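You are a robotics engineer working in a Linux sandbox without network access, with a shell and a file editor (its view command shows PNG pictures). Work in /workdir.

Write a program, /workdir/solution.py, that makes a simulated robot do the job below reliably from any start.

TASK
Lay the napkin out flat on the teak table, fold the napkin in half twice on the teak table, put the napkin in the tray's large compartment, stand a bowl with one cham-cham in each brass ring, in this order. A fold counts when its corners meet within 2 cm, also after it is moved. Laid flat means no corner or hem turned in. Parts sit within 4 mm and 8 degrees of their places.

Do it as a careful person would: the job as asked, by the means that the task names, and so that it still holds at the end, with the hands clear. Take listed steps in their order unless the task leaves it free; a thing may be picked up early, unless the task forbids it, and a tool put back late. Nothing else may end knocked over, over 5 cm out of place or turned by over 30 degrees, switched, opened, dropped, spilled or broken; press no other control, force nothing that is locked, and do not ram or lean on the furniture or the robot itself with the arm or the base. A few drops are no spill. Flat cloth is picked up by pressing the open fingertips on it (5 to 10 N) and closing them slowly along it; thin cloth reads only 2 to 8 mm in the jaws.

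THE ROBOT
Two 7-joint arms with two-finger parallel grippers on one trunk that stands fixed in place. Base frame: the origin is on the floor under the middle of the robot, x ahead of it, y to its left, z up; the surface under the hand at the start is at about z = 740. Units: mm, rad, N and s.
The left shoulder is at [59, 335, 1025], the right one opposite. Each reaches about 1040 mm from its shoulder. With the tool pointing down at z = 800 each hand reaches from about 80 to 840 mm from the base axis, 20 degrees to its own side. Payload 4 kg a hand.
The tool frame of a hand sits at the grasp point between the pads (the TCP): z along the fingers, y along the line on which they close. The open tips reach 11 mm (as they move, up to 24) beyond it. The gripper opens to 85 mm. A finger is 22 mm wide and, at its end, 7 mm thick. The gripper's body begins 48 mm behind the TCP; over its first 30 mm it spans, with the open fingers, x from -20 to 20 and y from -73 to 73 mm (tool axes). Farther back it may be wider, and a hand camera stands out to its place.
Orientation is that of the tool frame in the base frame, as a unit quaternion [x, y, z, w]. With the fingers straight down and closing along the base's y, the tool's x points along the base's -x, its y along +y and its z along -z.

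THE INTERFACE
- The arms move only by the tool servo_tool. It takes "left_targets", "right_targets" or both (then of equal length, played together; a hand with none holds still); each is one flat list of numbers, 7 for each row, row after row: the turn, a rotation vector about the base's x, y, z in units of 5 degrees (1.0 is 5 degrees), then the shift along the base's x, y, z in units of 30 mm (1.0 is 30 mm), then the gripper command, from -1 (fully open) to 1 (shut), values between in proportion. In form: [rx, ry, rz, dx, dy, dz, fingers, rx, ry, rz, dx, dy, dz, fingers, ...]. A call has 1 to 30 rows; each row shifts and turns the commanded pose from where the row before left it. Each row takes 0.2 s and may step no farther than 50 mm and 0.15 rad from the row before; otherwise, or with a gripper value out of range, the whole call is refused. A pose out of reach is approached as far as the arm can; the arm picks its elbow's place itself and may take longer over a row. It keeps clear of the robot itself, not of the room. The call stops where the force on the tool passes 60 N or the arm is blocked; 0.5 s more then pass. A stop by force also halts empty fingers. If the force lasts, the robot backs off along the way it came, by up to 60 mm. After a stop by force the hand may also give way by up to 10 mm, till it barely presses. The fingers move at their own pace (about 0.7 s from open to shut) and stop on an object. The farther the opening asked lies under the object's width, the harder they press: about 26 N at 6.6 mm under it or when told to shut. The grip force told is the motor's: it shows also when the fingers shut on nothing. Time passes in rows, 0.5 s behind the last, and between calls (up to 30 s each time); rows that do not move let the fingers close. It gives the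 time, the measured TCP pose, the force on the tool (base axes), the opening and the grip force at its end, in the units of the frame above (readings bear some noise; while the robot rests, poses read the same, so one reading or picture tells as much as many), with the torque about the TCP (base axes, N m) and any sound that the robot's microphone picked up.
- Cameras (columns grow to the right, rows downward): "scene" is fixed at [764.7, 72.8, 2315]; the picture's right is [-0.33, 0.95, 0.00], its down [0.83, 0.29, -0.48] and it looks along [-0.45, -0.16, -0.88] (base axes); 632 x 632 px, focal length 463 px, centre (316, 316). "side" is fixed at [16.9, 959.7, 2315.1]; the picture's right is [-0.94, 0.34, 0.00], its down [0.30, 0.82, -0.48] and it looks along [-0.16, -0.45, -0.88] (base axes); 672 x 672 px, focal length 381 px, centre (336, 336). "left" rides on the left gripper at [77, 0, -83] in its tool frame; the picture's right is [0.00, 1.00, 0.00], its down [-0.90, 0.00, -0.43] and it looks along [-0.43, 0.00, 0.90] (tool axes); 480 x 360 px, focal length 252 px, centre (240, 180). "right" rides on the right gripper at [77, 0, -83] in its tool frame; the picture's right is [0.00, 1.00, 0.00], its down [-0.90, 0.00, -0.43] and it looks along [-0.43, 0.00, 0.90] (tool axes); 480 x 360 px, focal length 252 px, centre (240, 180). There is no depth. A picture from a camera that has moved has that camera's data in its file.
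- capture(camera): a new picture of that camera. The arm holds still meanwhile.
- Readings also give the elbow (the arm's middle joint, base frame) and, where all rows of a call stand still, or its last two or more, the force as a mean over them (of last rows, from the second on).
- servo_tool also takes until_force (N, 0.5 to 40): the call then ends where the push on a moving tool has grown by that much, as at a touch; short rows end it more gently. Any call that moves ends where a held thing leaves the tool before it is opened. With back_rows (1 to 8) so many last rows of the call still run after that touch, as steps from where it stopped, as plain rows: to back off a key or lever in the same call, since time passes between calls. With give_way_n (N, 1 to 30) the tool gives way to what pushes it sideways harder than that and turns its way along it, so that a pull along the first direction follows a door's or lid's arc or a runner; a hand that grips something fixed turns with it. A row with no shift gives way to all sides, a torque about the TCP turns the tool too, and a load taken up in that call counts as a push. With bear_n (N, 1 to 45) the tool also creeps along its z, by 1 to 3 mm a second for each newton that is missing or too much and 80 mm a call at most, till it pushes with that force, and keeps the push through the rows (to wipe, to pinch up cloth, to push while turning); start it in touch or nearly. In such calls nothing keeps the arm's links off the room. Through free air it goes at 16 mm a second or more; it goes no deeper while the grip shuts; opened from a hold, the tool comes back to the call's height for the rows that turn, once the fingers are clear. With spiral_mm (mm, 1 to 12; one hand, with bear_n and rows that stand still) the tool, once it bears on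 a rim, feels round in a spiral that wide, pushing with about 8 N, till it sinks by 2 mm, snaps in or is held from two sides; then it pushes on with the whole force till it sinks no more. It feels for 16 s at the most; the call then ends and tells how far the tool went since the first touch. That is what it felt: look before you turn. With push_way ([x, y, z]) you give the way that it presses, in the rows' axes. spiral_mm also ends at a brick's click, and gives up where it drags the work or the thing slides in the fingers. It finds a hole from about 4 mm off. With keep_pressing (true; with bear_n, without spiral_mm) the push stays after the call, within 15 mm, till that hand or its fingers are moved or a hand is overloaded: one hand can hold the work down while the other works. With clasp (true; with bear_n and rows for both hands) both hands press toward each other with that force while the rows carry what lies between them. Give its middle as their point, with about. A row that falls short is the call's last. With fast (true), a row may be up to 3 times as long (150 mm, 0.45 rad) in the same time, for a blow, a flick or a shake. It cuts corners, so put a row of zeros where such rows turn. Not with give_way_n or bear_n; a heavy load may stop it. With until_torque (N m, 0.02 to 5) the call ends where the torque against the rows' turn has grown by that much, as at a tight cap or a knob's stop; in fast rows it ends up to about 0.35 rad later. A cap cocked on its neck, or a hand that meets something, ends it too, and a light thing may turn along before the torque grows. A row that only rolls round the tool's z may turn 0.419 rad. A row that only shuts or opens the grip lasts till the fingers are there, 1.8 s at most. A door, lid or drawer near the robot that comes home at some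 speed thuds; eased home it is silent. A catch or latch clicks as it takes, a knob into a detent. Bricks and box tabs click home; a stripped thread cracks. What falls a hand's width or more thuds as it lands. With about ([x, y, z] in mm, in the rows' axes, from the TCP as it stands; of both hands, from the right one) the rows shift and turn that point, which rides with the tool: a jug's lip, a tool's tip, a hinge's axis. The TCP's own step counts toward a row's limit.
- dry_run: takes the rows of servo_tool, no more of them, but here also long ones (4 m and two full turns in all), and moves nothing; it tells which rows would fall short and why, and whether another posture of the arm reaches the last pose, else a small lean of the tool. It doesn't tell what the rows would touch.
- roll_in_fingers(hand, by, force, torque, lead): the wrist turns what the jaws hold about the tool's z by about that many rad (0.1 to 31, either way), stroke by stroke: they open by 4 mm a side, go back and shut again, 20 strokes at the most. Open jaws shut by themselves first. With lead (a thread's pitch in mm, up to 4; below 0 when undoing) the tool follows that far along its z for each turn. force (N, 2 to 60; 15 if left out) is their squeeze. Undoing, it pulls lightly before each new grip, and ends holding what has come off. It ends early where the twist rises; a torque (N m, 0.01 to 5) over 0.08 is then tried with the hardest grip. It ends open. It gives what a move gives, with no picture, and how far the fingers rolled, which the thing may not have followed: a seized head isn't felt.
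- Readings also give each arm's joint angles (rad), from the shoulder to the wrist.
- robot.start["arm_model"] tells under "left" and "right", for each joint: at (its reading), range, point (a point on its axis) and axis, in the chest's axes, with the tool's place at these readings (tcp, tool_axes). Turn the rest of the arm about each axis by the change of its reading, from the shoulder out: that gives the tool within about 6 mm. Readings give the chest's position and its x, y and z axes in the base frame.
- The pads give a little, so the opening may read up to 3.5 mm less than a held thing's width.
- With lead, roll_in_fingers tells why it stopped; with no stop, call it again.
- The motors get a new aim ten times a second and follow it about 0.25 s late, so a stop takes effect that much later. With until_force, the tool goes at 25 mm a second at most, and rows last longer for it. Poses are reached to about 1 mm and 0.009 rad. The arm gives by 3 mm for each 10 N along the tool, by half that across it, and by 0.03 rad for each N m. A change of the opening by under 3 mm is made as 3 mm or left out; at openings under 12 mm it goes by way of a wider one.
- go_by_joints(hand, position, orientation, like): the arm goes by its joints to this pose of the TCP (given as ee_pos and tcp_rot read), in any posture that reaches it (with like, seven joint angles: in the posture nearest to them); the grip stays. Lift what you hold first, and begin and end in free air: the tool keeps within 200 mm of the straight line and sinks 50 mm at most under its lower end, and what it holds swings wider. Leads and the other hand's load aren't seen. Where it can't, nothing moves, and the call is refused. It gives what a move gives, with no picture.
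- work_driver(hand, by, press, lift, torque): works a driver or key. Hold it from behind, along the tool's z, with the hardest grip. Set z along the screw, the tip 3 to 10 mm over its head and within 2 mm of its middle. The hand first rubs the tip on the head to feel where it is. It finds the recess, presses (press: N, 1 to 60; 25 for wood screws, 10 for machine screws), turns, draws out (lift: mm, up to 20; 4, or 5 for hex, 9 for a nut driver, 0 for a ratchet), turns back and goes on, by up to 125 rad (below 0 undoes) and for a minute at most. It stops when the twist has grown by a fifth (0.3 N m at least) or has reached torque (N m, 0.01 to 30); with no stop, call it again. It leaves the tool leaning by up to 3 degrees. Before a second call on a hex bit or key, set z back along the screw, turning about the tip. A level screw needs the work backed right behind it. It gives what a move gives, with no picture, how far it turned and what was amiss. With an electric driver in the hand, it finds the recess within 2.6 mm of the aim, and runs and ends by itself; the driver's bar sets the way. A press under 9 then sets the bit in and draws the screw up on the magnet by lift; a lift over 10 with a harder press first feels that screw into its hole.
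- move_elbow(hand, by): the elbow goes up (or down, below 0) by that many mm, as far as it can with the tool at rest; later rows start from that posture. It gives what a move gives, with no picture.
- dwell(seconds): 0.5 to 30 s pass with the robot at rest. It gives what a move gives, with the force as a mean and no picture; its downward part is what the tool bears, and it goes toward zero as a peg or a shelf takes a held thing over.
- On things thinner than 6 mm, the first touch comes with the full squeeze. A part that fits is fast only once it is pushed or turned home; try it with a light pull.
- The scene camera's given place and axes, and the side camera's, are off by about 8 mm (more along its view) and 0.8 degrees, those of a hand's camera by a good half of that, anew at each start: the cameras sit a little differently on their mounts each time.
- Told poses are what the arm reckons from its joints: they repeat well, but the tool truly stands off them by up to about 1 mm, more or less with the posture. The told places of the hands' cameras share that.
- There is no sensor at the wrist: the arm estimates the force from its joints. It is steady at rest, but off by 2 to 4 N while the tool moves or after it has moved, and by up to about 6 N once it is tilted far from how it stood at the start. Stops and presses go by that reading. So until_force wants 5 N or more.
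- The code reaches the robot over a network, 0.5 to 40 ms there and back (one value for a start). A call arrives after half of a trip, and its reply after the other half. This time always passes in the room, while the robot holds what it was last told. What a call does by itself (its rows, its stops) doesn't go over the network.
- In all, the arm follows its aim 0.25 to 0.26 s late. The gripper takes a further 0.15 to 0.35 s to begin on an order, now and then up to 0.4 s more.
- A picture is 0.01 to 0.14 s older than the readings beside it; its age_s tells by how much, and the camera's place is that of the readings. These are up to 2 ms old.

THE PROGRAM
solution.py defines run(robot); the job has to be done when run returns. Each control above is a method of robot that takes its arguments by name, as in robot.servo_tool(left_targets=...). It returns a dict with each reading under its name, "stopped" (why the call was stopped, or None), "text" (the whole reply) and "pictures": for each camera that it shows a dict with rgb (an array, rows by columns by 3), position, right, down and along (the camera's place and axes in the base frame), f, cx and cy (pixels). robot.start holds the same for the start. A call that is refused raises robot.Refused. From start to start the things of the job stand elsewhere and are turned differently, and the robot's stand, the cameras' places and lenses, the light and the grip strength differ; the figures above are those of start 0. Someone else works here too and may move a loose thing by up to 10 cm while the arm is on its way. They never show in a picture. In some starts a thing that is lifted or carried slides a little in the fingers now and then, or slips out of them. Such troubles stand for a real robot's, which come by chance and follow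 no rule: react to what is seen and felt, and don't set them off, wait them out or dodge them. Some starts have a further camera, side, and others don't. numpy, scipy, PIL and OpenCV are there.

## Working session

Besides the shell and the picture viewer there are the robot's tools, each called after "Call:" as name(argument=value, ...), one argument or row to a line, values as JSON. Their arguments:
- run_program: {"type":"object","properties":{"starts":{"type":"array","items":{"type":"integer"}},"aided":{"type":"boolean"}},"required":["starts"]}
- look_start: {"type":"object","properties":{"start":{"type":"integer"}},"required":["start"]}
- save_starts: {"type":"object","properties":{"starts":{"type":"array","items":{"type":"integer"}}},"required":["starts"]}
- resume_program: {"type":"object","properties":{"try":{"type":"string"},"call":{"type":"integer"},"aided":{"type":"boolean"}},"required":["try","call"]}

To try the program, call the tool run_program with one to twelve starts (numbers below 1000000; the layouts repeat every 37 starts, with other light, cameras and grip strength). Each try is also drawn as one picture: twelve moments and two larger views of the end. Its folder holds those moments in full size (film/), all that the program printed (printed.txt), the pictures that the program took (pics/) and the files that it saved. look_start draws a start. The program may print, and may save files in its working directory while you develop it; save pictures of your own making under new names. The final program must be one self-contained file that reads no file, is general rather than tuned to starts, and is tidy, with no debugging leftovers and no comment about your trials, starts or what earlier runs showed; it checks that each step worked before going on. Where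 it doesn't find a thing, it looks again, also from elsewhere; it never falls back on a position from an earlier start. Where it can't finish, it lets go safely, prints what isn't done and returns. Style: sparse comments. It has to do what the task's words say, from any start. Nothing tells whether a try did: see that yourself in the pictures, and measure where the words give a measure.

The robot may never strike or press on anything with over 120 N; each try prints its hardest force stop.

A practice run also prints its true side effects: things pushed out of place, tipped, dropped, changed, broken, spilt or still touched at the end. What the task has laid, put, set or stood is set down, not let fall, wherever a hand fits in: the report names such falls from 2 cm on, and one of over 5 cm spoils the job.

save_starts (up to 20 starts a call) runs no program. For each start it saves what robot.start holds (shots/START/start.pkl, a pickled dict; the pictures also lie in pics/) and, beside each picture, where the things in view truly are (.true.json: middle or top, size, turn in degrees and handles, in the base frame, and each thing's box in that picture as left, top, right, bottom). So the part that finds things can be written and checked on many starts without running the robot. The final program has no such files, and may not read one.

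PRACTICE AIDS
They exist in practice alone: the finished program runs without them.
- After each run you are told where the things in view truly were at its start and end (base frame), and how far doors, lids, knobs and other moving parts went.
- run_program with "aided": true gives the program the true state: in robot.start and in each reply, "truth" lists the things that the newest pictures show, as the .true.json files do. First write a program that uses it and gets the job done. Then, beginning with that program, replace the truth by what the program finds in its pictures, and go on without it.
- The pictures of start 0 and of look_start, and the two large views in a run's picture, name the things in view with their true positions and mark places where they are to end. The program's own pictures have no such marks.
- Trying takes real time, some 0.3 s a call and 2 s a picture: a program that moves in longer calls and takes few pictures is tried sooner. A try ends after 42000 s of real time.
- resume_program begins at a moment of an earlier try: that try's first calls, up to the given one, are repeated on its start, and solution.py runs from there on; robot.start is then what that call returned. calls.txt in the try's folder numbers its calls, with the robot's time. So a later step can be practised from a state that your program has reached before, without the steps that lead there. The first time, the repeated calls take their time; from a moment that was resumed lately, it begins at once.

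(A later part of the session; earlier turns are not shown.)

```bash
cd /workdir; cat dev/mk.sh dev/final.sh; wc -l dev/p?.py; cat dev/x41.py
```

```text
#!/bin/bash
cd /workdir; cat dev/p1.py dev/p2.py dev/p3.py dev/p4.py dev/tail.py "$@" > solution.py; python3 -m py_compile solution.py && wc -l solution.py
#!/bin/bash
cd /workdir; cat dev/p1.py dev/p2.py dev/p3.py dev/p4.py > solution.py; python3 -m py_compile solution.py && wc -l solution.py; python3 -m pyflakes solution.py 2>/dev/null
  451 dev/p1.py
  189 dev/p2.py
  365 dev/p3.py
  620 dev/p4.py
   13 dev/pv.py
 1638 total
def true_corners(robot):
    rep = robot.r.capture(camera='left'); D['calls'] += 1
    t = [t for t in rep.get('truth', []) if t['name'] == 'napkin']
    return np.array(t[0]['own_corners'], float) if t else np.full((4, 3), 0.0)
def rel(K, axes):
    K = K[D['order']]; uv = ((K[:, :2] - K[2, :2]) @ axes.T).round().astype(int)
    return 'max %d  A %s B %s D %s z %s' % (max(meet(K)), uv[0], uv[1], uv[3], (K[:, 2] - 740).round().astype(int))
def say(s, what):
    K = true_corners(D['robot']); log('STAGE', what, rel(K, s.axes), 'C', K[D['order'][2]][:2].round().astype(int), 'w', [D['arms'].width(h) for h in HANDS])
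traced(Folder, 'align', 'inset', 'open_ear')
LIMIT, SERVE, ONCE, PEEK = 520, False, False, False
def wrap(robot):
    D['robot'] = robot
    last = lambda: np.array(D['truth']['napkin'][0]['own_corners'], float)
    _p, _l, _g, _pl = Folder.pinch, Folder.landing, Folder.let_pleats_go, Folder.plough
    def pinch(s, grips, *a, **k):
        _p(s, grips, *a, **k)
        if D['step'] == 'stow': say(s, 'stow held')
        if D['step'] in ('stow', 'fold_second') and PEEK: [s.arms.look(h) for h in grips]
    def landing(s, hold, end, along, sides):
        r = _l(s, hold, end, along, sides); say(s, 'aim %s %.1f' % ((r[1] - end).round(), heading(r[2]) - heading(along))); return r
    def go(s, *a):
        say(s, 'placed'); _g(s, *a); say(s, 'freed')
        if PEEK: [s.arms.look(h) for h in HANDS]
    def plough(s, *a):
        
        if PEEK and D['step'] == 'open_ear': [s.arms.look(h) for h in a[0][0]]
        _pl(s, *a)
        if D['step'] == 'fold_second': say(s, 'ploughed')
        if PEEK: [s.arms.look(h) for h in a[0][0]]
    Folder.pinch, Folder.landing, Folder.let_pleats_go, Folder.plough = pinch, landing, go, plough
    _a = Folder.attempt
    def attempt(s, step, cloth):
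        name = step.__name__
        if D['t'] > LIMIT and name == 'open_up': raise Trouble('enough')
        if name == 'fold_first': K0, Q0, sh = last(), cloth.quadrangle(), cloth.shear()
        cloth = _a(s, step, cloth)
        if name == 'fold_first':
            D['order'] = [int(np.argmin(np.linalg.norm(K0[:, :2] - Q0[i], axis=1))) for i in ((0, 3, 2, 1) if s.axes[0, 1] > 0 else (3, 0, 1, 2))]
            log('ORDER', D['order'], 'shear', round(sh))
        rect = np.sort(cv2.minAreaRect(cloth.outline.astype('f'))[1]).round().astype(int)
        if name == 'fold_first':
            K = last()[D['order']]; f = lambda d: np.append(s.axes @ d[:2], d[2]).round().astype(int)
            log('RESULT strip', 'u', int(s.axes[0, 1]), 'B-A', f(K[1] - K[0]), 'C-D', f(K[2] - K[3]), 'len', round(norm(K[1] - K[2])), round(norm(K[0] - K[3])), 'rect', rect, 'skew', round(cloth.skew()), 'C', K[2])
        if name in ('fold_second', 'align', 'smooth', 'stow', 'make_room', 'centre'):
            axes = cloth.square(s.axes)[1]
            log('RESULT', name[-6:], rel(last(), axes), 'short', cloth.shortfall(s.axes).round().astype(int), 'rect', rect, 'v', round(heading(axes[1])), 'Av', round(-np.min([p[1] for p in cloth.about_top(s.axes) if abs(p[0] + 30) < 15], initial=0)), *(['off', (np.array(D['truth']['napkin'][0]['centre'][:2]) - s.compartment).round().astype(int)] if name in ('stow', 'centre', 'make_room') else []))
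        return cloth
    Folder.attempt = attempt
    _fs = Folder.fold_and_stow
    def fs(s):
        if D['t'] > LIMIT or D.get('once'): raise Trouble('enough')
        D['once'] = ONCE
        _fs(s)
    Folder.fold_and_stow = fs
    if not SERVE: Server.serve = lambda s: None
def trial(robot):
    wrap(robot); _run(robot)
```

```bash
cd /workdir; cat dev/p4.py
```

```text
# ---------------------------------------------------------------- the napkin

def raised(poses, by, width=None, **pace):
    return dict({hand: changed(p, z=p[2] + by, width=width) for hand, p in poses.items()}, **pace)


def lowest(p):
    """The pose, raised so that the lowest edge of the fingertips is at its height."""
    tilt = abs(tool_frame(p)[1].as_matrix()[2, :2])
    return changed(p, z=p[2] + tilt @ (FINGER / 2, p[6] / 2 + 7))


def upright(hand, p):
    """The pose, leaning further only so that neither fingertip rises above the other."""
    return lowest(leaned(hand, p, way(p[3]), 2 * max(0, int(20 - norm(p[4:6]) / 2))))


def first_possible(plan, options):
    for option in options[:-1]:
        with contextlib.suppress(Trouble):
            return plan(*option)
    return plan(*options[-1])


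class Hold:
    """The hands that hold the napkin, moved as one."""

    def __init__(self, grips):
        self.centre = np.mean([p[:2] for p in grips.values()], 0)
        self.grips = {hand: changed(p, -self.centre) for hand, p in grips.items()}

    def but(self, wider=0.0, turn=0.0, splay=0.0, lean=(0, 0)):
        """The same hold, with the hands farther apart, turned, leaning toward their own sides, or leaning alike."""
        spin = np.array([way(turn), way(turn + 90)])
        return Hold({hand: pose((p[:2] + wider * unit(p[:2])) @ spin, 0, p[3] + turn, 0, p[4:6] @ spin - (0, SIDE[hand] * splay) + lean)
                     for hand, p in self.grips.items()})

    def at(self, xy, height, width=0, step=30):
        leg = {'step': step}
        for hand, p in self.grips.items():
            p = changed(p, xy, CLOTH + height, width)
            p[3] = nearest(yaws(hand, p, p[3], 5), p[3])
            leg[hand] = lowest(leaned(hand, p))
            if height < 10:
                with contextlib.suppress(Trouble):
                    leg[hand] = upright(hand, p)
        return leg

    def laying(self, end, ahead, hanging, brush, low):
        """Legs that brush the hanging edge along the table, so that it trails, and lay the rest after it."""
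        curve = ((0.85, hanging - 20), (0.62, 0.72 * hanging), (0.42, 0.54 * hanging), (0.26, 0.33 * hanging), (0.15, 0.15 * hanging))
        return [self.at(end - (0.85 * hanging + 15 + brush) * ahead, hanging + 14),
                *(self.at(end - (left * hanging + 15) * ahead, height, step=22) for left, height in curve),
                self.at(end - 15 * ahead, low, step=14), self.at(end, low, step=9)]

    def tipping(self, end, ahead):
        """Legs that let a crease go and tip it over."""
        return [dict(self.at(end + 12 * ahead, 13, 24), rows=2), {}, {}, self.at(end + 43 * ahead, 14, 24, step=12),
                self.at(end + 43 * ahead, 60, 24)]

    def creasing(self, end, ahead):
        """Legs that press a tipped crease down."""
        return [self.at(end + 6 * ahead, 40), {}, {}, self.at(end + 6 * ahead, 20, step=10), self.at(end + 16 * ahead, 1, step=6),
                {'rows': 4}, self.at(end + 16 * ahead, 50, step=20)]

    def ploughing(self, pin, ahead, clearances, opening=OPEN):
        """Poses in which one fingertip stays on a spot while the other moves ahead, a little above the cloth."""
        widths = np.linspace(14, opening, int(opening / 4.7) - 2)
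        leans = np.degrees(np.arcsin(np.interp(widths, (14, 45, OPEN), clearances) / (widths + 7)))
        legs = [self.but(lean=lean * ahead).at(pin + width / 2 * ahead, 2, width) for width, lean in zip(widths, leans)]
        return [{hand: leg[hand] for hand in self.grips} for leg in legs]

    def releasing(self, end, ahead, drag):
        """Legs that set the pinches down, draw the corners out of them, and slide on until the cloth behind is smooth."""
        wide = self.but(wider=26)
        return [self.at(end, -1.5, step=7), {}, *(self.but(wider=width / 2).at(end, -1.5, width) for width in range(7, 43, 7)), {}, {},
                wide.at(end, -1.5, 42, step=4), wide.at(end + drag * ahead, -1.5, 42, step=8), {}, wide.at(end + drag * ahead, 60, 42)]


def by_corners(half, hands=HANDS):
    return Hold({hand: pose((0, half * SIDE[hand]), 0, 180 * SIDE[hand], 0) for hand in hands})


class Folder:
    """Spreads, folds and stows the napkin."""

    def __init__(self, scene, server):
        self.scene, self.arms, self.server = scene, scene.arms, server
        self.pushed = self.pulls = self.straight = self.misses = self.eared = self.refolds = 0
        self.folded, self.stroked, self.axes = False, False, np.eye(2)

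    @property
    def front(self):
        """Where the near hem of the flat napkin is to lie."""
        return max(self.scene.table[0, 0] + 35, min(300, self.scene.table[1, 0] - 470))

    def room(self, centre, radius):
        """How wide a lane a dish leaves for the napkin beside the tray."""
        beside = self.front - 40 - radius < centre[0] < self.front + NAPKIN + 60 + radius
        return centre[1] - radius - self.scene.tray[1, 1] if beside else np.inf

    @property
    def lane(self):
        return self.scene.tray[1, 1] + min(LANE + 25, *(self.room(*dish) for dish in self.scene.dishes())) / 2

    @property
    def middle(self):
        return np.array([self.front + NAPKIN / 2, self.lane])

    @property
    def compartment(self):
        low, high = self.scene.tray
        return np.array([high[0] - (high[1] - low[1]) / 2, (low[1] + high[1]) / 2])

    @property
    def rim(self):
        """The middle of the large compartment's rim on the lane's side."""
        return np.array([self.compartment[0], self.scene.tray[1, 1]])

    def clear_lane(self):
        """Tells whether anything had to be moved."""
        scene, moved = self.scene, False
        for index, bowl in enumerate(scene.bowls):
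            if self.room(bowl, BOWL_RADIUS) < LANE - 12:
                hand = nearer_hand(bowl + (0, 200))
                spot = scene.free_spot(bowl, [hand], bowl, scene.tray[1, 1] + LANE + 15 + BOWL_RADIUS)
                self.server.move_bowl(hand, index, spot)
                moved = True
        by = min(LANE - self.room(scene.plate, PLATE_RADIUS), 40 - self.pushed)
        if by > 12:
            self.server.push_plate(by)
            self.pushed, moved = self.pushed + by, True
        return moved

    def grip(self, hand, spot, yaw, width, lean=(0, 0)):
        """A pose with both fingertips on the cloth, clear of the dishes and the tray's walls."""
        tips = [spot + side * (width / 2 + 4) * way(yaw + 90) for side in (1, -1)]
        if not all(self.scene.free(tip, 11) for tip in tips) or not any(abs(turn - yaw) < 1 for turn in yaws(hand, spot, yaw, 360)):
            raise Trouble('the fingers have no room')
        p = pose(spot, CLOTH + self.scene.floor(spot) - TABLE, yaw, width, lean)
        return upright(hand, p) if width else lowest(leaned(hand, p, most=30))

    def hover(self, grips, splay=0):
        self.arms.travel({hand: leaned(hand, changed(grip, z=CLEAR) - (0, 0, 0, 0, 0, SIDE[hand] * splay, 0)) for hand, grip in grips.items()})

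    def below(self, hand, grip):
        return Plan([self.arms.look(hand, past_fingers=True)], CLOTH, grip, 120, 0.5)

    def centred(self, hand, grip):
        """The grip, shifted so that the stripe below the hand runs midway between the fingers."""
        return changed(grip, self.below(hand, grip).stripe(grip[:2], way(grip[3] + 90)) - grip[:2])

    def inset(self, hand, grip, *insets):
        """The grip, shifted so that it lies by these vectors inside the edges that its own camera sees."""
        plan = self.below(hand, grip)
        return changed(grip, sum(plan.edge(grip[:2] - inset, unit(inset)) + inset - grip[:2] for inset in insets))

    def press(self, grips, force):
        """Sets the fingertips on the cloth; gives the poses at which they bear with this force."""
        arms = self.arms
        pressed = {hand: changed(grip, z=grip[2] - 0.33 * force) for hand, grip in grips.items()}
        arms.move(raised(pressed, 28), rest=2)
        unloaded = {hand: arms.force(hand)[2] for hand in grips}
        arms.move(raised(pressed, 6, step=12), pressed, rest=2)
        for hand in grips:
            missing = force - (arms.force(hand)[2] - unloaded[hand])
            pressed[hand] = changed(pressed[hand], z=pressed[hand][2] - np.clip(0.3 * missing, -4, 2) * (abs(missing) > 2))
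        return pressed

    def pinch(self, grips, still=None, slant=0, lift=25):
        """Presses the open fingertips on the cloth and closes them along it. Still tells on which side a tip stays put."""
        arms, pressed = self.arms, self.press(grips, PRESS)
        opening = max(grip[6] for grip in grips.values())
        legs = [{hand: changed(p, done * opening / 2 * still[hand] if still else 0, width=(1 - done) * opening)
                 for hand, p in pressed.items()} for done in np.linspace(0, 1, int(opening / 6.5) + 1)]
        arms.move(*legs, rest=2)
        for eased in (0, 1, 2):
            if max(arms.width(hand) for hand in grips) > 3.2:
                arms.move(raised(legs[-1], eased), rest=2)
        lifts = [{hand: changed(p, by * slant, p[2] + by) for hand, p in legs[-1].items()} for by in (8, lift)]
        with contextlib.suppress(Trouble):
            arms.move(dict(lifts[0], step=9), rest=1)
        self.check_hold(grips)
        arms.move(dict(lifts[1], step=10))

    def check_hold(self, hands):
        if min(map(self.arms.width, hands)) < 1.0:
            raise Trouble('the fingers do not hold the cloth')

    def hems(self, cloth):
        """Pairs of tips for the two hands, those most like the ends of the near hem first. With each goes 1, or -1 for a far hem."""
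        pairs = []
        for (first, second), near in itertools.product(itertools.permutations(cloth.corners, 2), (1, -1)):
            chord, arc = first.place - second.place, near * (second.index - first.index) % len(cloth.outline)
            if 110 < norm(chord) < NAPKIN + 25 and chord[1] > 0.2 * norm(chord) and arc < 0.55 * len(cloth.outline):
                cost = abs(arc - NAPKIN) / 150 + 0.8 * (1 - unit(chord)[1]) + 0.001 * (first.place + second.place)[0] - 0.25 * near
                pairs.append((cost - first.likeness - second.likeness, {'left': first, 'right': second}, near))
        return [pair[1:] for pair in sorted(pairs, key=lambda pair: pair[0])]

    def corner_grip(self, hand, tip, yaw, near=1):
        """A pinch that closes along the hem from this tip toward the other hand."""
        side = heading(tip.inward) + 45 * SIDE[hand] * near
        spot = tip.place + 14 * way(side) + FIRST_STRIPE * way(side - 90 * SIDE[hand] * near)
        return self.grip(hand, spot + np.clip(0.4 * (70 - tip.angle), 0, 14) * tip.inward, yaw, PINCH)

    def corner_grips(self, tips, near=1):
        """Pinches for two tips, or None where the hands cannot make them."""
        square = heading(tips['left'].place - tips['right'].place) - 90
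        askew = {hand: wrapped(heading(near * tip.inward) + 45 * SIDE[hand] * near - square) for hand, tip in tips.items()}
        for most in (40, 25):
            with contextlib.suppress(Trouble):
                grips = {hand: self.corner_grip(hand, tip, square + np.clip(askew[hand], -most, most) + 180 * SIDE[hand], near)
                         for hand, tip in tips.items()}
                if (max(map(abs, askew.values())) < most + 20 and gap_between(*grips.values()) > 30
                        and max(map(foremost, grips.values())) < self.arms.wall):
                    return grips

    def pinch_corners(self, grips):
        self.hover(grips)
        self.pinch(grips, {hand: way(grip[3] + 90 * SIDE[hand]) for hand, grip in grips.items()})

    def pulling(self, tips):
        """Where shut fingers start and end that slide two tips apart, or None where the hands cannot do it."""
        scene, starts, ends = self.scene, {}, {}
        along = unit(unit(tips['left'].place - tips['right'].place) + (0, 0.5))
        half = (NAPKIN / 2 - 12) * along
        middle = (tips['left'].place + tips['right'].place) / 2 + 12 * left_of(along)
        middle = np.array([np.clip(middle[0], scene.table[0, 0] + 40 + abs(half[0]), self.front + 220),
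                           np.clip(middle[1], self.lane - 145 + half[1], self.lane + 145 - half[1])])
        with contextlib.suppress(Trouble):
            for hand, tip in tips.items():
                spots = [tip.place + depth * tip.inward for depth in (14, 24, 34, 44)]
                spot = next((spot for spot in spots if scene.free(spot, 16)), spots[0])
                turn = wrapped(heading(along) - 90 - 45 * SIDE[hand] - heading(tip.inward))
                end = middle + SIDE[hand] * half + spot - spots[0]
                yaw = nearest(yaws(hand, end, heading(tip.inward) + turn + 90, 180), 210 * SIDE[hand])
                starts[hand] = self.grip(hand, spot, nearest(yaws(hand, spot, yaw - turn, 5), yaw - turn), 0)
                ends[hand] = self.grip(hand, end, yaw, 0)
            if gap_between(*starts.values()) > 8:
                return starts, ends

    def pull_apart(self, starts, ends):
        self.hover(starts)
        pressed = self.press(starts, 6)
        ends = {hand: changed(ends[hand], z=ends[hand][2] + pressed[hand][2] - starts[hand][2]) for hand in HANDS}
        self.arms.move(pressed, dict(ends, step=9), {}, raised(ends, 30, step=15))

    def stretch(self, half, xy, height):
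        """Takes the hands apart until the cloth between them is just taut."""
        pulls = []
        while half < NAPKIN / 2 - 8:
            half += 4
            self.arms.move(by_corners(half).at(xy, height))
            self.check_hold(HANDS)
            pulls.append((self.arms.force('right')[1] - self.arms.force('left')[1]) / 2)
            tension = pulls[-1] - min(2.2, np.median(pulls[:-1] or [2.2]))
            if tension > 2.3:
                return by_corners(half + (0.6 - tension) / 1.2)
        return by_corners(half)

    def spreading(self, hold, turn, ahead, brush):
        """Legs that turn the hanging napkin and lay it out with its held hem leading."""
        end = self.middle + (NAPKIN / 2 - 34) * ahead
        start = end - (0.85 * HANGING + 15 + brush) * ahead
        if not max(self.scene.table[0, 0] + 15, 200) < start[0] < self.arms.wall - 120:
            raise Trouble('there is no room to spread the napkin')
        turned = [hold.but(turn=done * turn, splay=done * 14 * bool(turn)) for done in (0.33, 0.67, 1)]
        legs = [hold.at(self.middle + (k + 1) / 3 * (start - self.middle), NAPKIN + 10, step=22) for k, hold in enumerate(turned)]
        return [*legs, {'rows': 3}, *turned[-1].laying(end, ahead, HANGING, brush, 4), *turned[-1].releasing(end, ahead, 20)]

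    def scraping(self, hold, hand):
        """Legs that draw the corner below this hand out over the tray's rim, which catches it where it is turned under."""
        rim = self.scene.tray[1] - (156 + 22 * SIDE[hand], 0)
        turned = [hold.but(turn=-90 * done, splay=14 * done) for done in (0.33, 0.67, 1)]
< truncated lines 277-366 >
...self.misses < 3 and not stacked else ():
            grips, pull = self.corner_grips(tips, near), near > 0 and self.pulling(tips)
            chord = norm(tips['left'].place - tips['right'].place)
            heaped = cloth.area < 0.5 * NAPKIN ** 2 and chord < 280 and not self.folded
            if pull and self.pulls < (heaped if grips else 2 - self.folded):
                self.pulls += 1
                return self.pull_apart(*pull)
            if grips:
                clean = all(tip.clean for tip in tips.values()) or chord > 296 and min(tip.square for tip in tips.values()) > 0.65
                clean &= near > 0
                if ears and all(tip.open for tip in tips.values()):
                    self.pulls, self.eared = 0, self.eared + 1
                    if self.eared % 2 and near > 0:
                        return self.spread(grips, 0, near, nearer_hand(ears[0][0] - cloth.centre))
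                    return self.turn_over(grips, near)
                self.pulls, self.straight = 0, self.straight + 1 if clean and self.straight < 2 else 0
                return self.spread(grips, 0 if self.straight else 90 * SIDE[max(HANDS, key=lambda hand: tips[hand].likeness)], near)
        self.pulls = 0
        self.toss(cloth)

    def attempt(self, step, cloth):
        """Takes a step, recovers if need be, and looks at what came of it."""
        try:
            step(cloth)
            self.misses = 0
        except Trouble as trouble:
            self.misses += 1
            recover(self, trouble)
        return self.scene.look_at_napkin()

    def lay_flat(self):
        self.scene.survey()
        cloth = self.scene.look_at_napkin(None if self.clear_lane() else self.scene.shots[-2:])
        for _ in range(22):
            off = cloth.centre - self.middle
            if cloth.lies_flat() and off[0] < 50 and abs(off[1]) < 40 and abs(cloth.skew()) < 20 and self.misses < 3:
                return cloth
            cloth = self.attempt(self.open_up, cloth)
            if self.clear_lane():
                cloth = self.scene.look_at_napkin()
        raise Trouble('the napkin does not lie flat')

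    def fold_first(self, cloth):
        """Lifts the napkin by its middle and lays the halves down together, so that the lower one stands out at the near end."""
        near_right, far_right, far_left, near_left = cloth.quadrangle()
        along, far = unit(far_right + far_left - near_right - near_left), nearer_hand(cloth.centre)
        spots = {OTHER[far]: (near_right + near_left) / 2 + 15 * along, far: (far_right + far_left) / 2 - 15 * along}
        grips = {hand: self.grip(hand, spot, heading(along) + 180 * SIDE[hand], PINCH) for hand, spot in spots.items()}
        self.hover(grips, splay=10)
        grips = {hand: self.centred(hand, grip) for hand, grip in grips.items()}
        hold, ahead = Hold(grips), way(-90 if cloth.shear() > 0 else 90)
        middle = np.array([max(self.front, 320) + NAPKIN / 2, self.rim[1] + 164])
        if abs(middle[1]) + 86 > 0.9 * (middle[0] - 140):
            ahead = way(-90 * np.sign(middle[1]))
        end = middle + 86 * ahead
        splay = np.clip(abs(end[1]) / 20 - 4, 6, 11)
        apart = hold.but(splay=np.clip(max(abs(hold.centre[1]), abs(middle[1])) / 10, 12, 24))
        trailing = hold.but(turn=-heading(along), splay=splay, lean=-(splay + 10) * ahead)
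        courses = [hold.laying(end - 4 * ahead, ahead, HALF_HANGING, 95, 3) for hold in (apart.but(turn=-heading(along)), trailing)]
        legs = [dict(first, **{hand: first[hand] + done * (last[hand] - first[hand]) for hand in HANDS})
                for first, last, done in zip(*courses, (0, 0, 0.4, 0.8, 1, 1, 1, 1))]
        self.pinch(grips, lift=12)
        self.folded, self.scene.napkin, self.axes = True, end - 60 * ahead, np.array([-ahead, way(0)])
        self.arms.move(apart.at(hold.centre, 35, step=12), apart.at(hold.centre, HALF_HANGING + 28, step=20),
                       raised({hand: legs[0][hand] for hand in HANDS}, 14, step=20), {'rows': 4}, *legs)
        self.arms.move(trailing.at(end, 12, step=6), *trailing.tipping(end, ahead))
        self.arms.move(*trailing.creasing(end, ahead))

    def landing(self, hold, end, along, sides):
        """The hold, its place and its way for laying the held end on the far end, as the hands' cameras see that now."""
        shifts, aims = {}, hold.at(end, 8)
        for hand in HANDS:
            plan, hem = self.below(hand, aims[hand]), aims[hand][:2] + (PLEAT + 8) * along
            beside = hem - 24 * along - sides[hand]
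            shifts[hand] = plan.edge(hem - 8 * along, -along, 28) - hem + plan.edge(beside, unit(sides[hand]), 28) - beside
        apart = norm(hold.grips['left'][:2] - hold.grips['right'][:2])
        turn = np.clip(0.6 * np.degrees((shifts['right'] - shifts['left']) @ along / apart), -6, 6)
        turned, hand = hold.but(turn=turn), nearer_hand(self.axes[0])
        end = end + shifts[hand] + (hold.grips[hand] - turned.grips[hand])[:2] + self.axes[0]
        return turned, end, way(heading(along) + turn)

    def fold_second(self, cloth):
        """Takes the near end by both layers and turns it over onto the far end."""
        near_right, far_right, far_left, near_left = cloth.quadrangle()
        along, half = unit(far_left + far_right - near_left - near_right), PLEAT / 2
        sides = {hand: -(25 * SIDE[hand] + 5 * self.axes[0, 1]) * left_of(along) for hand in HANDS}
        grips = {hand: self.grip(hand, corner + sides[hand] + (half + 2) * along, heading(along) + 270 * SIDE[hand], PLEAT, 5 * unit(sides[hand]))
                 for hand, corner in zip(HANDS, (near_left, near_right))}
        self.hover(grips)
        grips = {hand: self.inset(hand, grip, sides[hand], (half + 2) * along) for hand, grip in grips.items()}
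        hold, reach = Hold(grips), NAPKIN - 2 * PLEAT
        end = hold.centre + (half + reach) * along
        arc = [hold.at(end - left * reach * along, height, step=14) for left, height in ((0.79, 40), (0.65, 60), (0.48, 68), (0.3, 58))]
        self.pinch(grips, dict.fromkeys(HANDS, along), slant=0.5 * along)
        self.scene.napkin = cloth.centre + NAPKIN / 4 * along
        self.arms.move(*arc, rest=2)
        hold, end, along = self.landing(hold, end, along, sides)
        self.arms.move(hold.at(end - 17 * along, 38, step=14), hold.at(end - 5 * along, 18, step=10), hold.at(end, 7, step=8))
        self.let_pleats_go(hold, end, along)
        self.open_hems(hold, end, along)

    def open_hems(self, hold, end, along):
        for pin, clearances in ((-54, (1.5, 2, 4)), (-36, (1.5, 2.5, 8)), (-12, (2, 5, 8))):
            self.plough(hold.but(wider=8).ploughing(end + pin * along + 2 * self.axes[0], along, clearances))

    def let_pleats_go(self, hold, end, along):
        self.arms.move(dict(hold.at(end, 7, 30), rows=2), {}, {}, hold.at(end, 29, 30, 8), hold.at(end + 45 * along, 29, 30, 9),
                       hold.at(end + 45 * along, 55, 30, 20))

    def plough(self, poses):
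        """Strokes turned-in hems open while a fingertip of the same hand pins the cloth behind them."""
        self.arms.move(raised(poses[0], 50))
        pressed = self.press(poses[0], 8)
        poses = [{hand: changed(p, z=p[2] + pressed[hand][2] - poses[0][hand][2]) for hand, p in step.items()} for step in poses]
        self.arms.move(*poses, rest=2)
        with contextlib.suppress(Trouble):
            self.arms.move(raised(poses[-1], 40, step=20))

    def smooth(self, cloth):
        """Wipes the top layer from the crease toward its free corner, with a touch that is barely felt at first."""
        corners, self.axes = cloth.square(self.axes)
        (crease, across), stroke = self.axes, 26 if inside(self.scene.tray, cloth.centre) else 42
        spot = corners[1] - 38 * crease + 80 * across
        hand = min(HANDS, key=lambda hand: norm(spot - SHOULDER[hand][:2]))
        start = self.grip(hand, spot, nearest(yaws(hand, spot, heading(across), 180), 180 * SIDE[hand]), 0, -12 * across)
        end = changed(start, stroke * across, z=start[2] + 0.8)
        self.hover({hand: start})
        self.arms.move(raised({hand: start}, 30), rest=2)
        self.arms.move(raised({hand: start}, 3, step=10), {}, {hand: end, 'step': 5}, raised({hand: end}, 30, step=15))

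    def slide(self, cloth, place):
        """Turns and slides the folded napkin under two fingertips, until its second crease lies at this place and faces right."""
        corners, axes = cloth.square(self.axes)
        spot, end = corners[:2].mean(0) + 34 * axes[1], place + (0, 34)
        turn = wrapped(90 - heading(axes[1]))
        hand = min(HANDS, key=lambda hand: max(norm(place - SHOULDER[hand][:2]) for place in (spot, end)))
        yaw = nearest(yaws(hand, spot, heading(axes[1]), 180), {'left': 270, 'right': -90}[hand] - turn)
        start, stop = self.grip(hand, spot, yaw, 70), self.grip(hand, end, yaw + turn, 70)
        self.hover({hand: start})
        pressed = self.press({hand: start}, 5)[hand]
        path = [self.grip(hand, spot + done * (end - spot), yaw + done * turn, 70) for done in np.linspace(0, 1, 9)]
        self.scene.napkin, self.axes = end + (0, 45), axes @ [way(turn), way(turn + 90)]
        self.arms.move(*({hand: changed(p, z=p[2] + pressed[2] - start[2]), 'step': 10} for p in path), rest=1)
        with contextlib.suppress(Trouble):
            self.arms.move(raised({hand: stop}, 30, step=15))

    def align(self, cloth):
        self.slide(cloth, self.rim + (0, 47))

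    def make_room(self, cloth):
        self.slide(cloth, self.compartment - (0, 91))

    def centre(self, cloth):
        corners, axes = cloth.square(self.axes)
        self.slide(cloth, self.compartment - axes @ (corners.mean(0) - corners[:2].mean(0)) @ np.diag([np.sign(axes[0, 0]), 1]))

    def stow(self, cloth):
        """Takes hold of the second crease while the other hand pins the free edges, and draws the napkin over the rim."""
        corners, (crease, across) = cloth.square(self.axes)
        grip = self.grip('right', corners[:2].mean(0) - 8 * crease + 10 * across, heading(across) - 270, 42, 4 * min(self.misses, 2) * across)
        pin = self.grip('left', corners[2:].mean(0) + 22 * crease - 25 * across, heading(across) + 180, 70, -12 * across)
        self.hover({'right': grip, 'left': pin})
        grip = self.inset('right', grip, 10 * across)
        pinned = self.press({'left': pin}, 8)
        self.pinch({'right': grip}, {'right': across})
        with contextlib.suppress(Trouble):
            self.arms.move(raised(pinned, 30))
        self.arms.move(raised(pinned, 60), {'left': leaned('left', changed(pin, 120 * across, CLEAR))})
        self.scene.napkin, self.axes = self.compartment, np.diag([np.sign(crease[0]), 1])
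        hold, end = by_corners(0, ['right']), self.compartment - (8, 72) @ self.axes
        self.arms.move(hold.at((end[0], self.rim[1]), 42, step=12), hold.at(end + (0, 40), 36, step=16), hold.at(end, 14, step=10))
        self.arms.move(dict(hold.at(end, 14, 24), rows=2), {}, {}, hold.at(end - (0, 8), 22, 24, step=8),
                       hold.at(end - (0, 22), 28, 24, step=8), hold.at(end - (0, 22), 70, 24))

    def stowed(self, cloth):
        return cloth.quartered() and abs(cloth.outline - self.compartment).max() < 108

    def advance(self, step, cloth, before, after):
        """Repeats a step for as long as it leaves the napkin as it was."""
        for _ in range(3):
            cloth = self.attempt(step, cloth)
            if not after(cloth) and not before(cloth):
                cloth = self.scene.look_at_napkin(self.scene.look_pair(cloth.centre - (70, 0), 130, 400))
            if after(cloth):
                return cloth
            if not before(cloth):
                break
        raise Trouble('the napkin does not lie as it should')

    def tidy(self, cloth, least, times):
        """Smooths the top layer until it reaches the corners below. That shifts the whole napkin, too."""
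        for done in range(times):
            if not cloth.quartered() or cloth.shortfall(self.axes)[1] < least + 1.5 * done:
                break
            if inside(self.scene.tray, cloth.centre) and cloth.outline[:, 1].max() > self.rim[1] - 17:
                cloth = self.attempt(self.make_room, cloth)
            cloth = self.attempt(self.smooth, cloth)
        return cloth

    def check_corners(self, apart):
        """Has the napkin folded anew, as long as there are tries left for that."""
        if apart and self.refolds < TRIES - 2:
            self.refolds += 1
            raise Trouble('the corners of the napkin do not meet')
        return not apart

    def fold_and_stow(self):
        cloth = self.advance(self.fold_first, self.lay_flat(), Cloth.lies_flat, Cloth.halved)
        cloth = self.advance(self.fold_second, cloth, Cloth.halved, Cloth.quartered)
        self.scene.survey()
        cloth = self.attempt(self.align, self.scene.look_at_napkin(self.scene.shots[-2:]))
        cloth = self.tidy(cloth, 7, 3)
        meet = self.check_corners(max(cloth.shortfall(self.axes)) > 17)
        cloth = self.advance(self.stow, cloth, lambda cloth: cloth.quartered() and not inside(self.scene.tray, cloth.centre), self.stowed)
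        cloth = self.tidy(cloth, 11, 4)
        for _ in range(2):
            corners, axes = cloth.square(self.axes)
            if norm(corners.mean(0) - self.compartment) > 4 or abs(heading(axes[1]) - 90) > 5:
                cloth = self.attempt(self.centre, cloth)
        if not self.stowed(cloth):
            raise Trouble('the napkin does not lie in the compartment')
        if not self.check_corners(max(cloth.shortfall(self.axes)) > 21) or not meet:
            print('Not done: the corners of the napkin may not meet')


def recover(folder, trouble):
    """Sets down what the hands hold and opens them."""
    print('Trying again:', trouble)
    arms = folder.arms
    for step in (folder.server.put_back, folder.let_go):
        with contextlib.suppress(Trouble):
            step()
    for hand in HANDS:
        with contextlib.suppress(Trouble):
            p = arms.pose[hand]
            if p[6] < OPEN:
                arms.move({hand: changed(p, z=p[2] + 3, width=min(OPEN, max(p[6], arms.width(hand) + 12, 34))), 'rows': 2}, rest=2)


def run(robot):
    scene = Scene(Arms(robot))
    server = Server(scene)
    folder = Folder(scene, server)
    for job, tries, name in ((folder.fold_and_stow, TRIES, 'the napkin is not folded twice and in the tray'),
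                             (server.serve, 8, 'the bowls are not in the rings with a cham-cham each')):
        for _ in range(tries):
            try:
                job()
                break
            except Trouble as trouble:
                recover(folder, trouble)
        else:
            print('Not done:', name)
    with contextlib.suppress(Trouble):
        scene.arms.travel({})
```

```bash
cd /workdir; dev/mk.sh dev/x41.py; cat dev/b.sh; sed -n 277,366p dev/p4.py
```

```text
1750 solution.py
#!/bin/bash
cd /workdir; for d in runs/$1_*; do echo "== ${d##*start} $(grep -c '> spread' $d/log.txt) spreads $(grep -h ORDER $d/log.txt | tr -d ' ' | tr '\n' ' ')"; grep -hE "${2:-RESULT|TROUB|Error}" $d/log.txt | sed 's/^ *//; s/RESULT //; s/STAGE /  /; s/  */ /g; s/\[ /[/g' | cut -c1-140 | head -${3:-12}; done
        swing = [hold.at(self.middle + (k + 1) / 3 * (rim - (0, 115) - self.middle), NAPKIN + 10, step=22) for k, hold in enumerate(turned)]
        stroke = [turned[-1].at(rim + (0, ahead), HANGING - lower, step=20) for ahead, lower in ((-115, -14), (-40, 20), (50, 70), (200, 70))]
        return [*swing, *stroke, *(hold.at(self.middle, NAPKIN + 10, step=22) for hold in (*turned[::-1], hold))]

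    def spread(self, grips, turn, near=1, tucked=None):
        """Hangs the napkin up by two tips and lays it out. Turned, it lies with a side hem toward the robot."""
        self.pinch_corners(grips)
        left, right = (self.arms.pose[hand][:2] for hand in HANDS)
        half, self.scene.napkin = np.clip(norm(left - right) / 2 - 6, 72, 93), self.middle
        self.arms.move(by_corners(half).at((0.35 * (left + right)[0] + 0.3 * self.middle[0], self.lane), 150),
                       by_corners(half).at(self.middle, NAPKIN + 20, step=36))
        hold = self.stretch(half, self.middle, NAPKIN + 20)
        if tucked:
            with contextlib.suppress(Trouble):
                self.arms.move(*self.scraping(hold, tucked))
        ways = [(hold, side, -near * way(side), brush) for side in (turn, -turn) for brush in (170, 130, 90, 60)
                if brush <= {0: 170, -90: 130, 90: 90}[near * side]]
        self.arms.move(*first_possible(self.spreading, ways))

    def open_ear(self, fold, ahead, depth):
        """Strokes a corner open that is turned in on top."""
        pin, opening = fold - (depth + 24) * ahead, min(OPEN, 2 * depth + 38)
        while opening > 36 and not self.scene.free(pin + (opening + 4) * ahead, 12):
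            opening -= 3
        hand = min(HANDS, key=lambda hand: norm(fold - SHOULDER[hand][:2]))
        hold = Hold({hand: pose((0, 0), 0, nearest(yaws(hand, pin, heading(ahead) + 90, 180), 180 * SIDE[hand]), 0)})
        poses = hold.ploughing(pin, ahead, (1.5, 2, 3), opening)
        self.hover(poses[0])
        self.plough(poses)

    def open_ears(self, cloth, ears):
        for fold, out in ears:
            self.open_ear(fold, unit(unit(out) + 0.8 * unit(fold - cloth.centre)), norm(out))

    def turn_over(self, grips, near):
        """Lays the napkin on its other face, where the corners that were turned under can be stroked open."""
        self.spread(grips, 0, -near)
        for _ in range(2):
            cloth = self.scene.look_at_napkin()
            ears = [(fold, out) for fold, out in cloth.ears(0.75) if near * (fold - cloth.centre)[0] < 0]
            if not ears:
                return
            self.open_ears(cloth, ears)

    def toss(self, cloth):
        """Takes the napkin by its best tip and draws it out, so that it lies in a new way."""
        options = []
        for tip, hand in itertools.product(cloth.corners, HANDS):
            for yaw in yaws(hand, tip.place, heading(tip.inward) + 225 * SIDE[hand], 360):
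                with contextlib.suppress(Trouble):
                    options.append((abs(abs(yaw) - 180) / 900 - tip.likeness - tip.pattern, {hand: self.corner_grip(hand, tip, yaw)}))
        options = [grips for _, grips in sorted(options, key=lambda option: option[0])]
        for hand, yaw in itertools.product(HANDS, (180, 90)):
            with contextlib.suppress(Trouble):
                options.append({hand: self.grip(hand, cloth.centre, yaw * SIDE[hand], PINCH)})
        if not options:
            raise Trouble('the napkin offers no place to pinch')
        grips = options[self.misses % len(options)]
        self.pinch_corners(grips)
        self.draw_out(*grips)

    def draw_out(self, hand):
        """Drags the napkin aslant by one tip, so that a hem from it trails toward the other hand."""
        hold, ahead = by_corners(0, [hand]), way(180 - 38 * SIDE[hand])
        end = np.array([self.front + 40, self.lane + 105 * SIDE[hand]])
        self.scene.napkin = self.middle + (50, 0)
        self.arms.move({OTHER[hand]: aside(OTHER[hand]), hand: leaned(hand, changed(self.arms.pose[hand], z=CLOTH + 250))})
        self.arms.move(*first_possible(hold.laying, [(end, ahead, hanging, 60, 4) for hanging in (330, 250, 170)]), *hold.releasing(end, ahead, 10))

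    def let_go(self):
        """Lays down cloth that is still held up."""
        arms = self.arms
        hands = [hand for hand, p in arms.pose.items() if p[6] < 1 and arms.width(hand) > 0.6 and p[2] > CLOTH + 40]
        if len(hands) == 1:
            self.draw_out(*hands)
        elif hands:
            self.scene.napkin = self.middle
            hold = Hold(arms.pose).but(splay=5)
            arms.move(hold.at(self.middle + (40, 0), arms.pose['left'][2] - CLOTH), hold.at(self.middle - (60, 0), 14))

    def open_up(self, cloth):
        """Takes one step toward a flat napkin. A hem hangs straight below a true corner, and the next hang is by that hem."""
        stacked = self.folded and cloth.area < 0.33 * NAPKIN ** 2 and cloth.length() < 270
        ears, hems = cloth.ears(), self.hems(cloth)
        self.stroked = bool(ears) and not self.stroked
        if self.stroked:
            return self.open_ears(cloth, ears)
        if ears:
            hems.sort(key=lambda hem: not all(tip.open for tip in hem[0].values()))
        for tips, near in hems[self.misses:6] if self.misses < 3 and not stacked else ():
```

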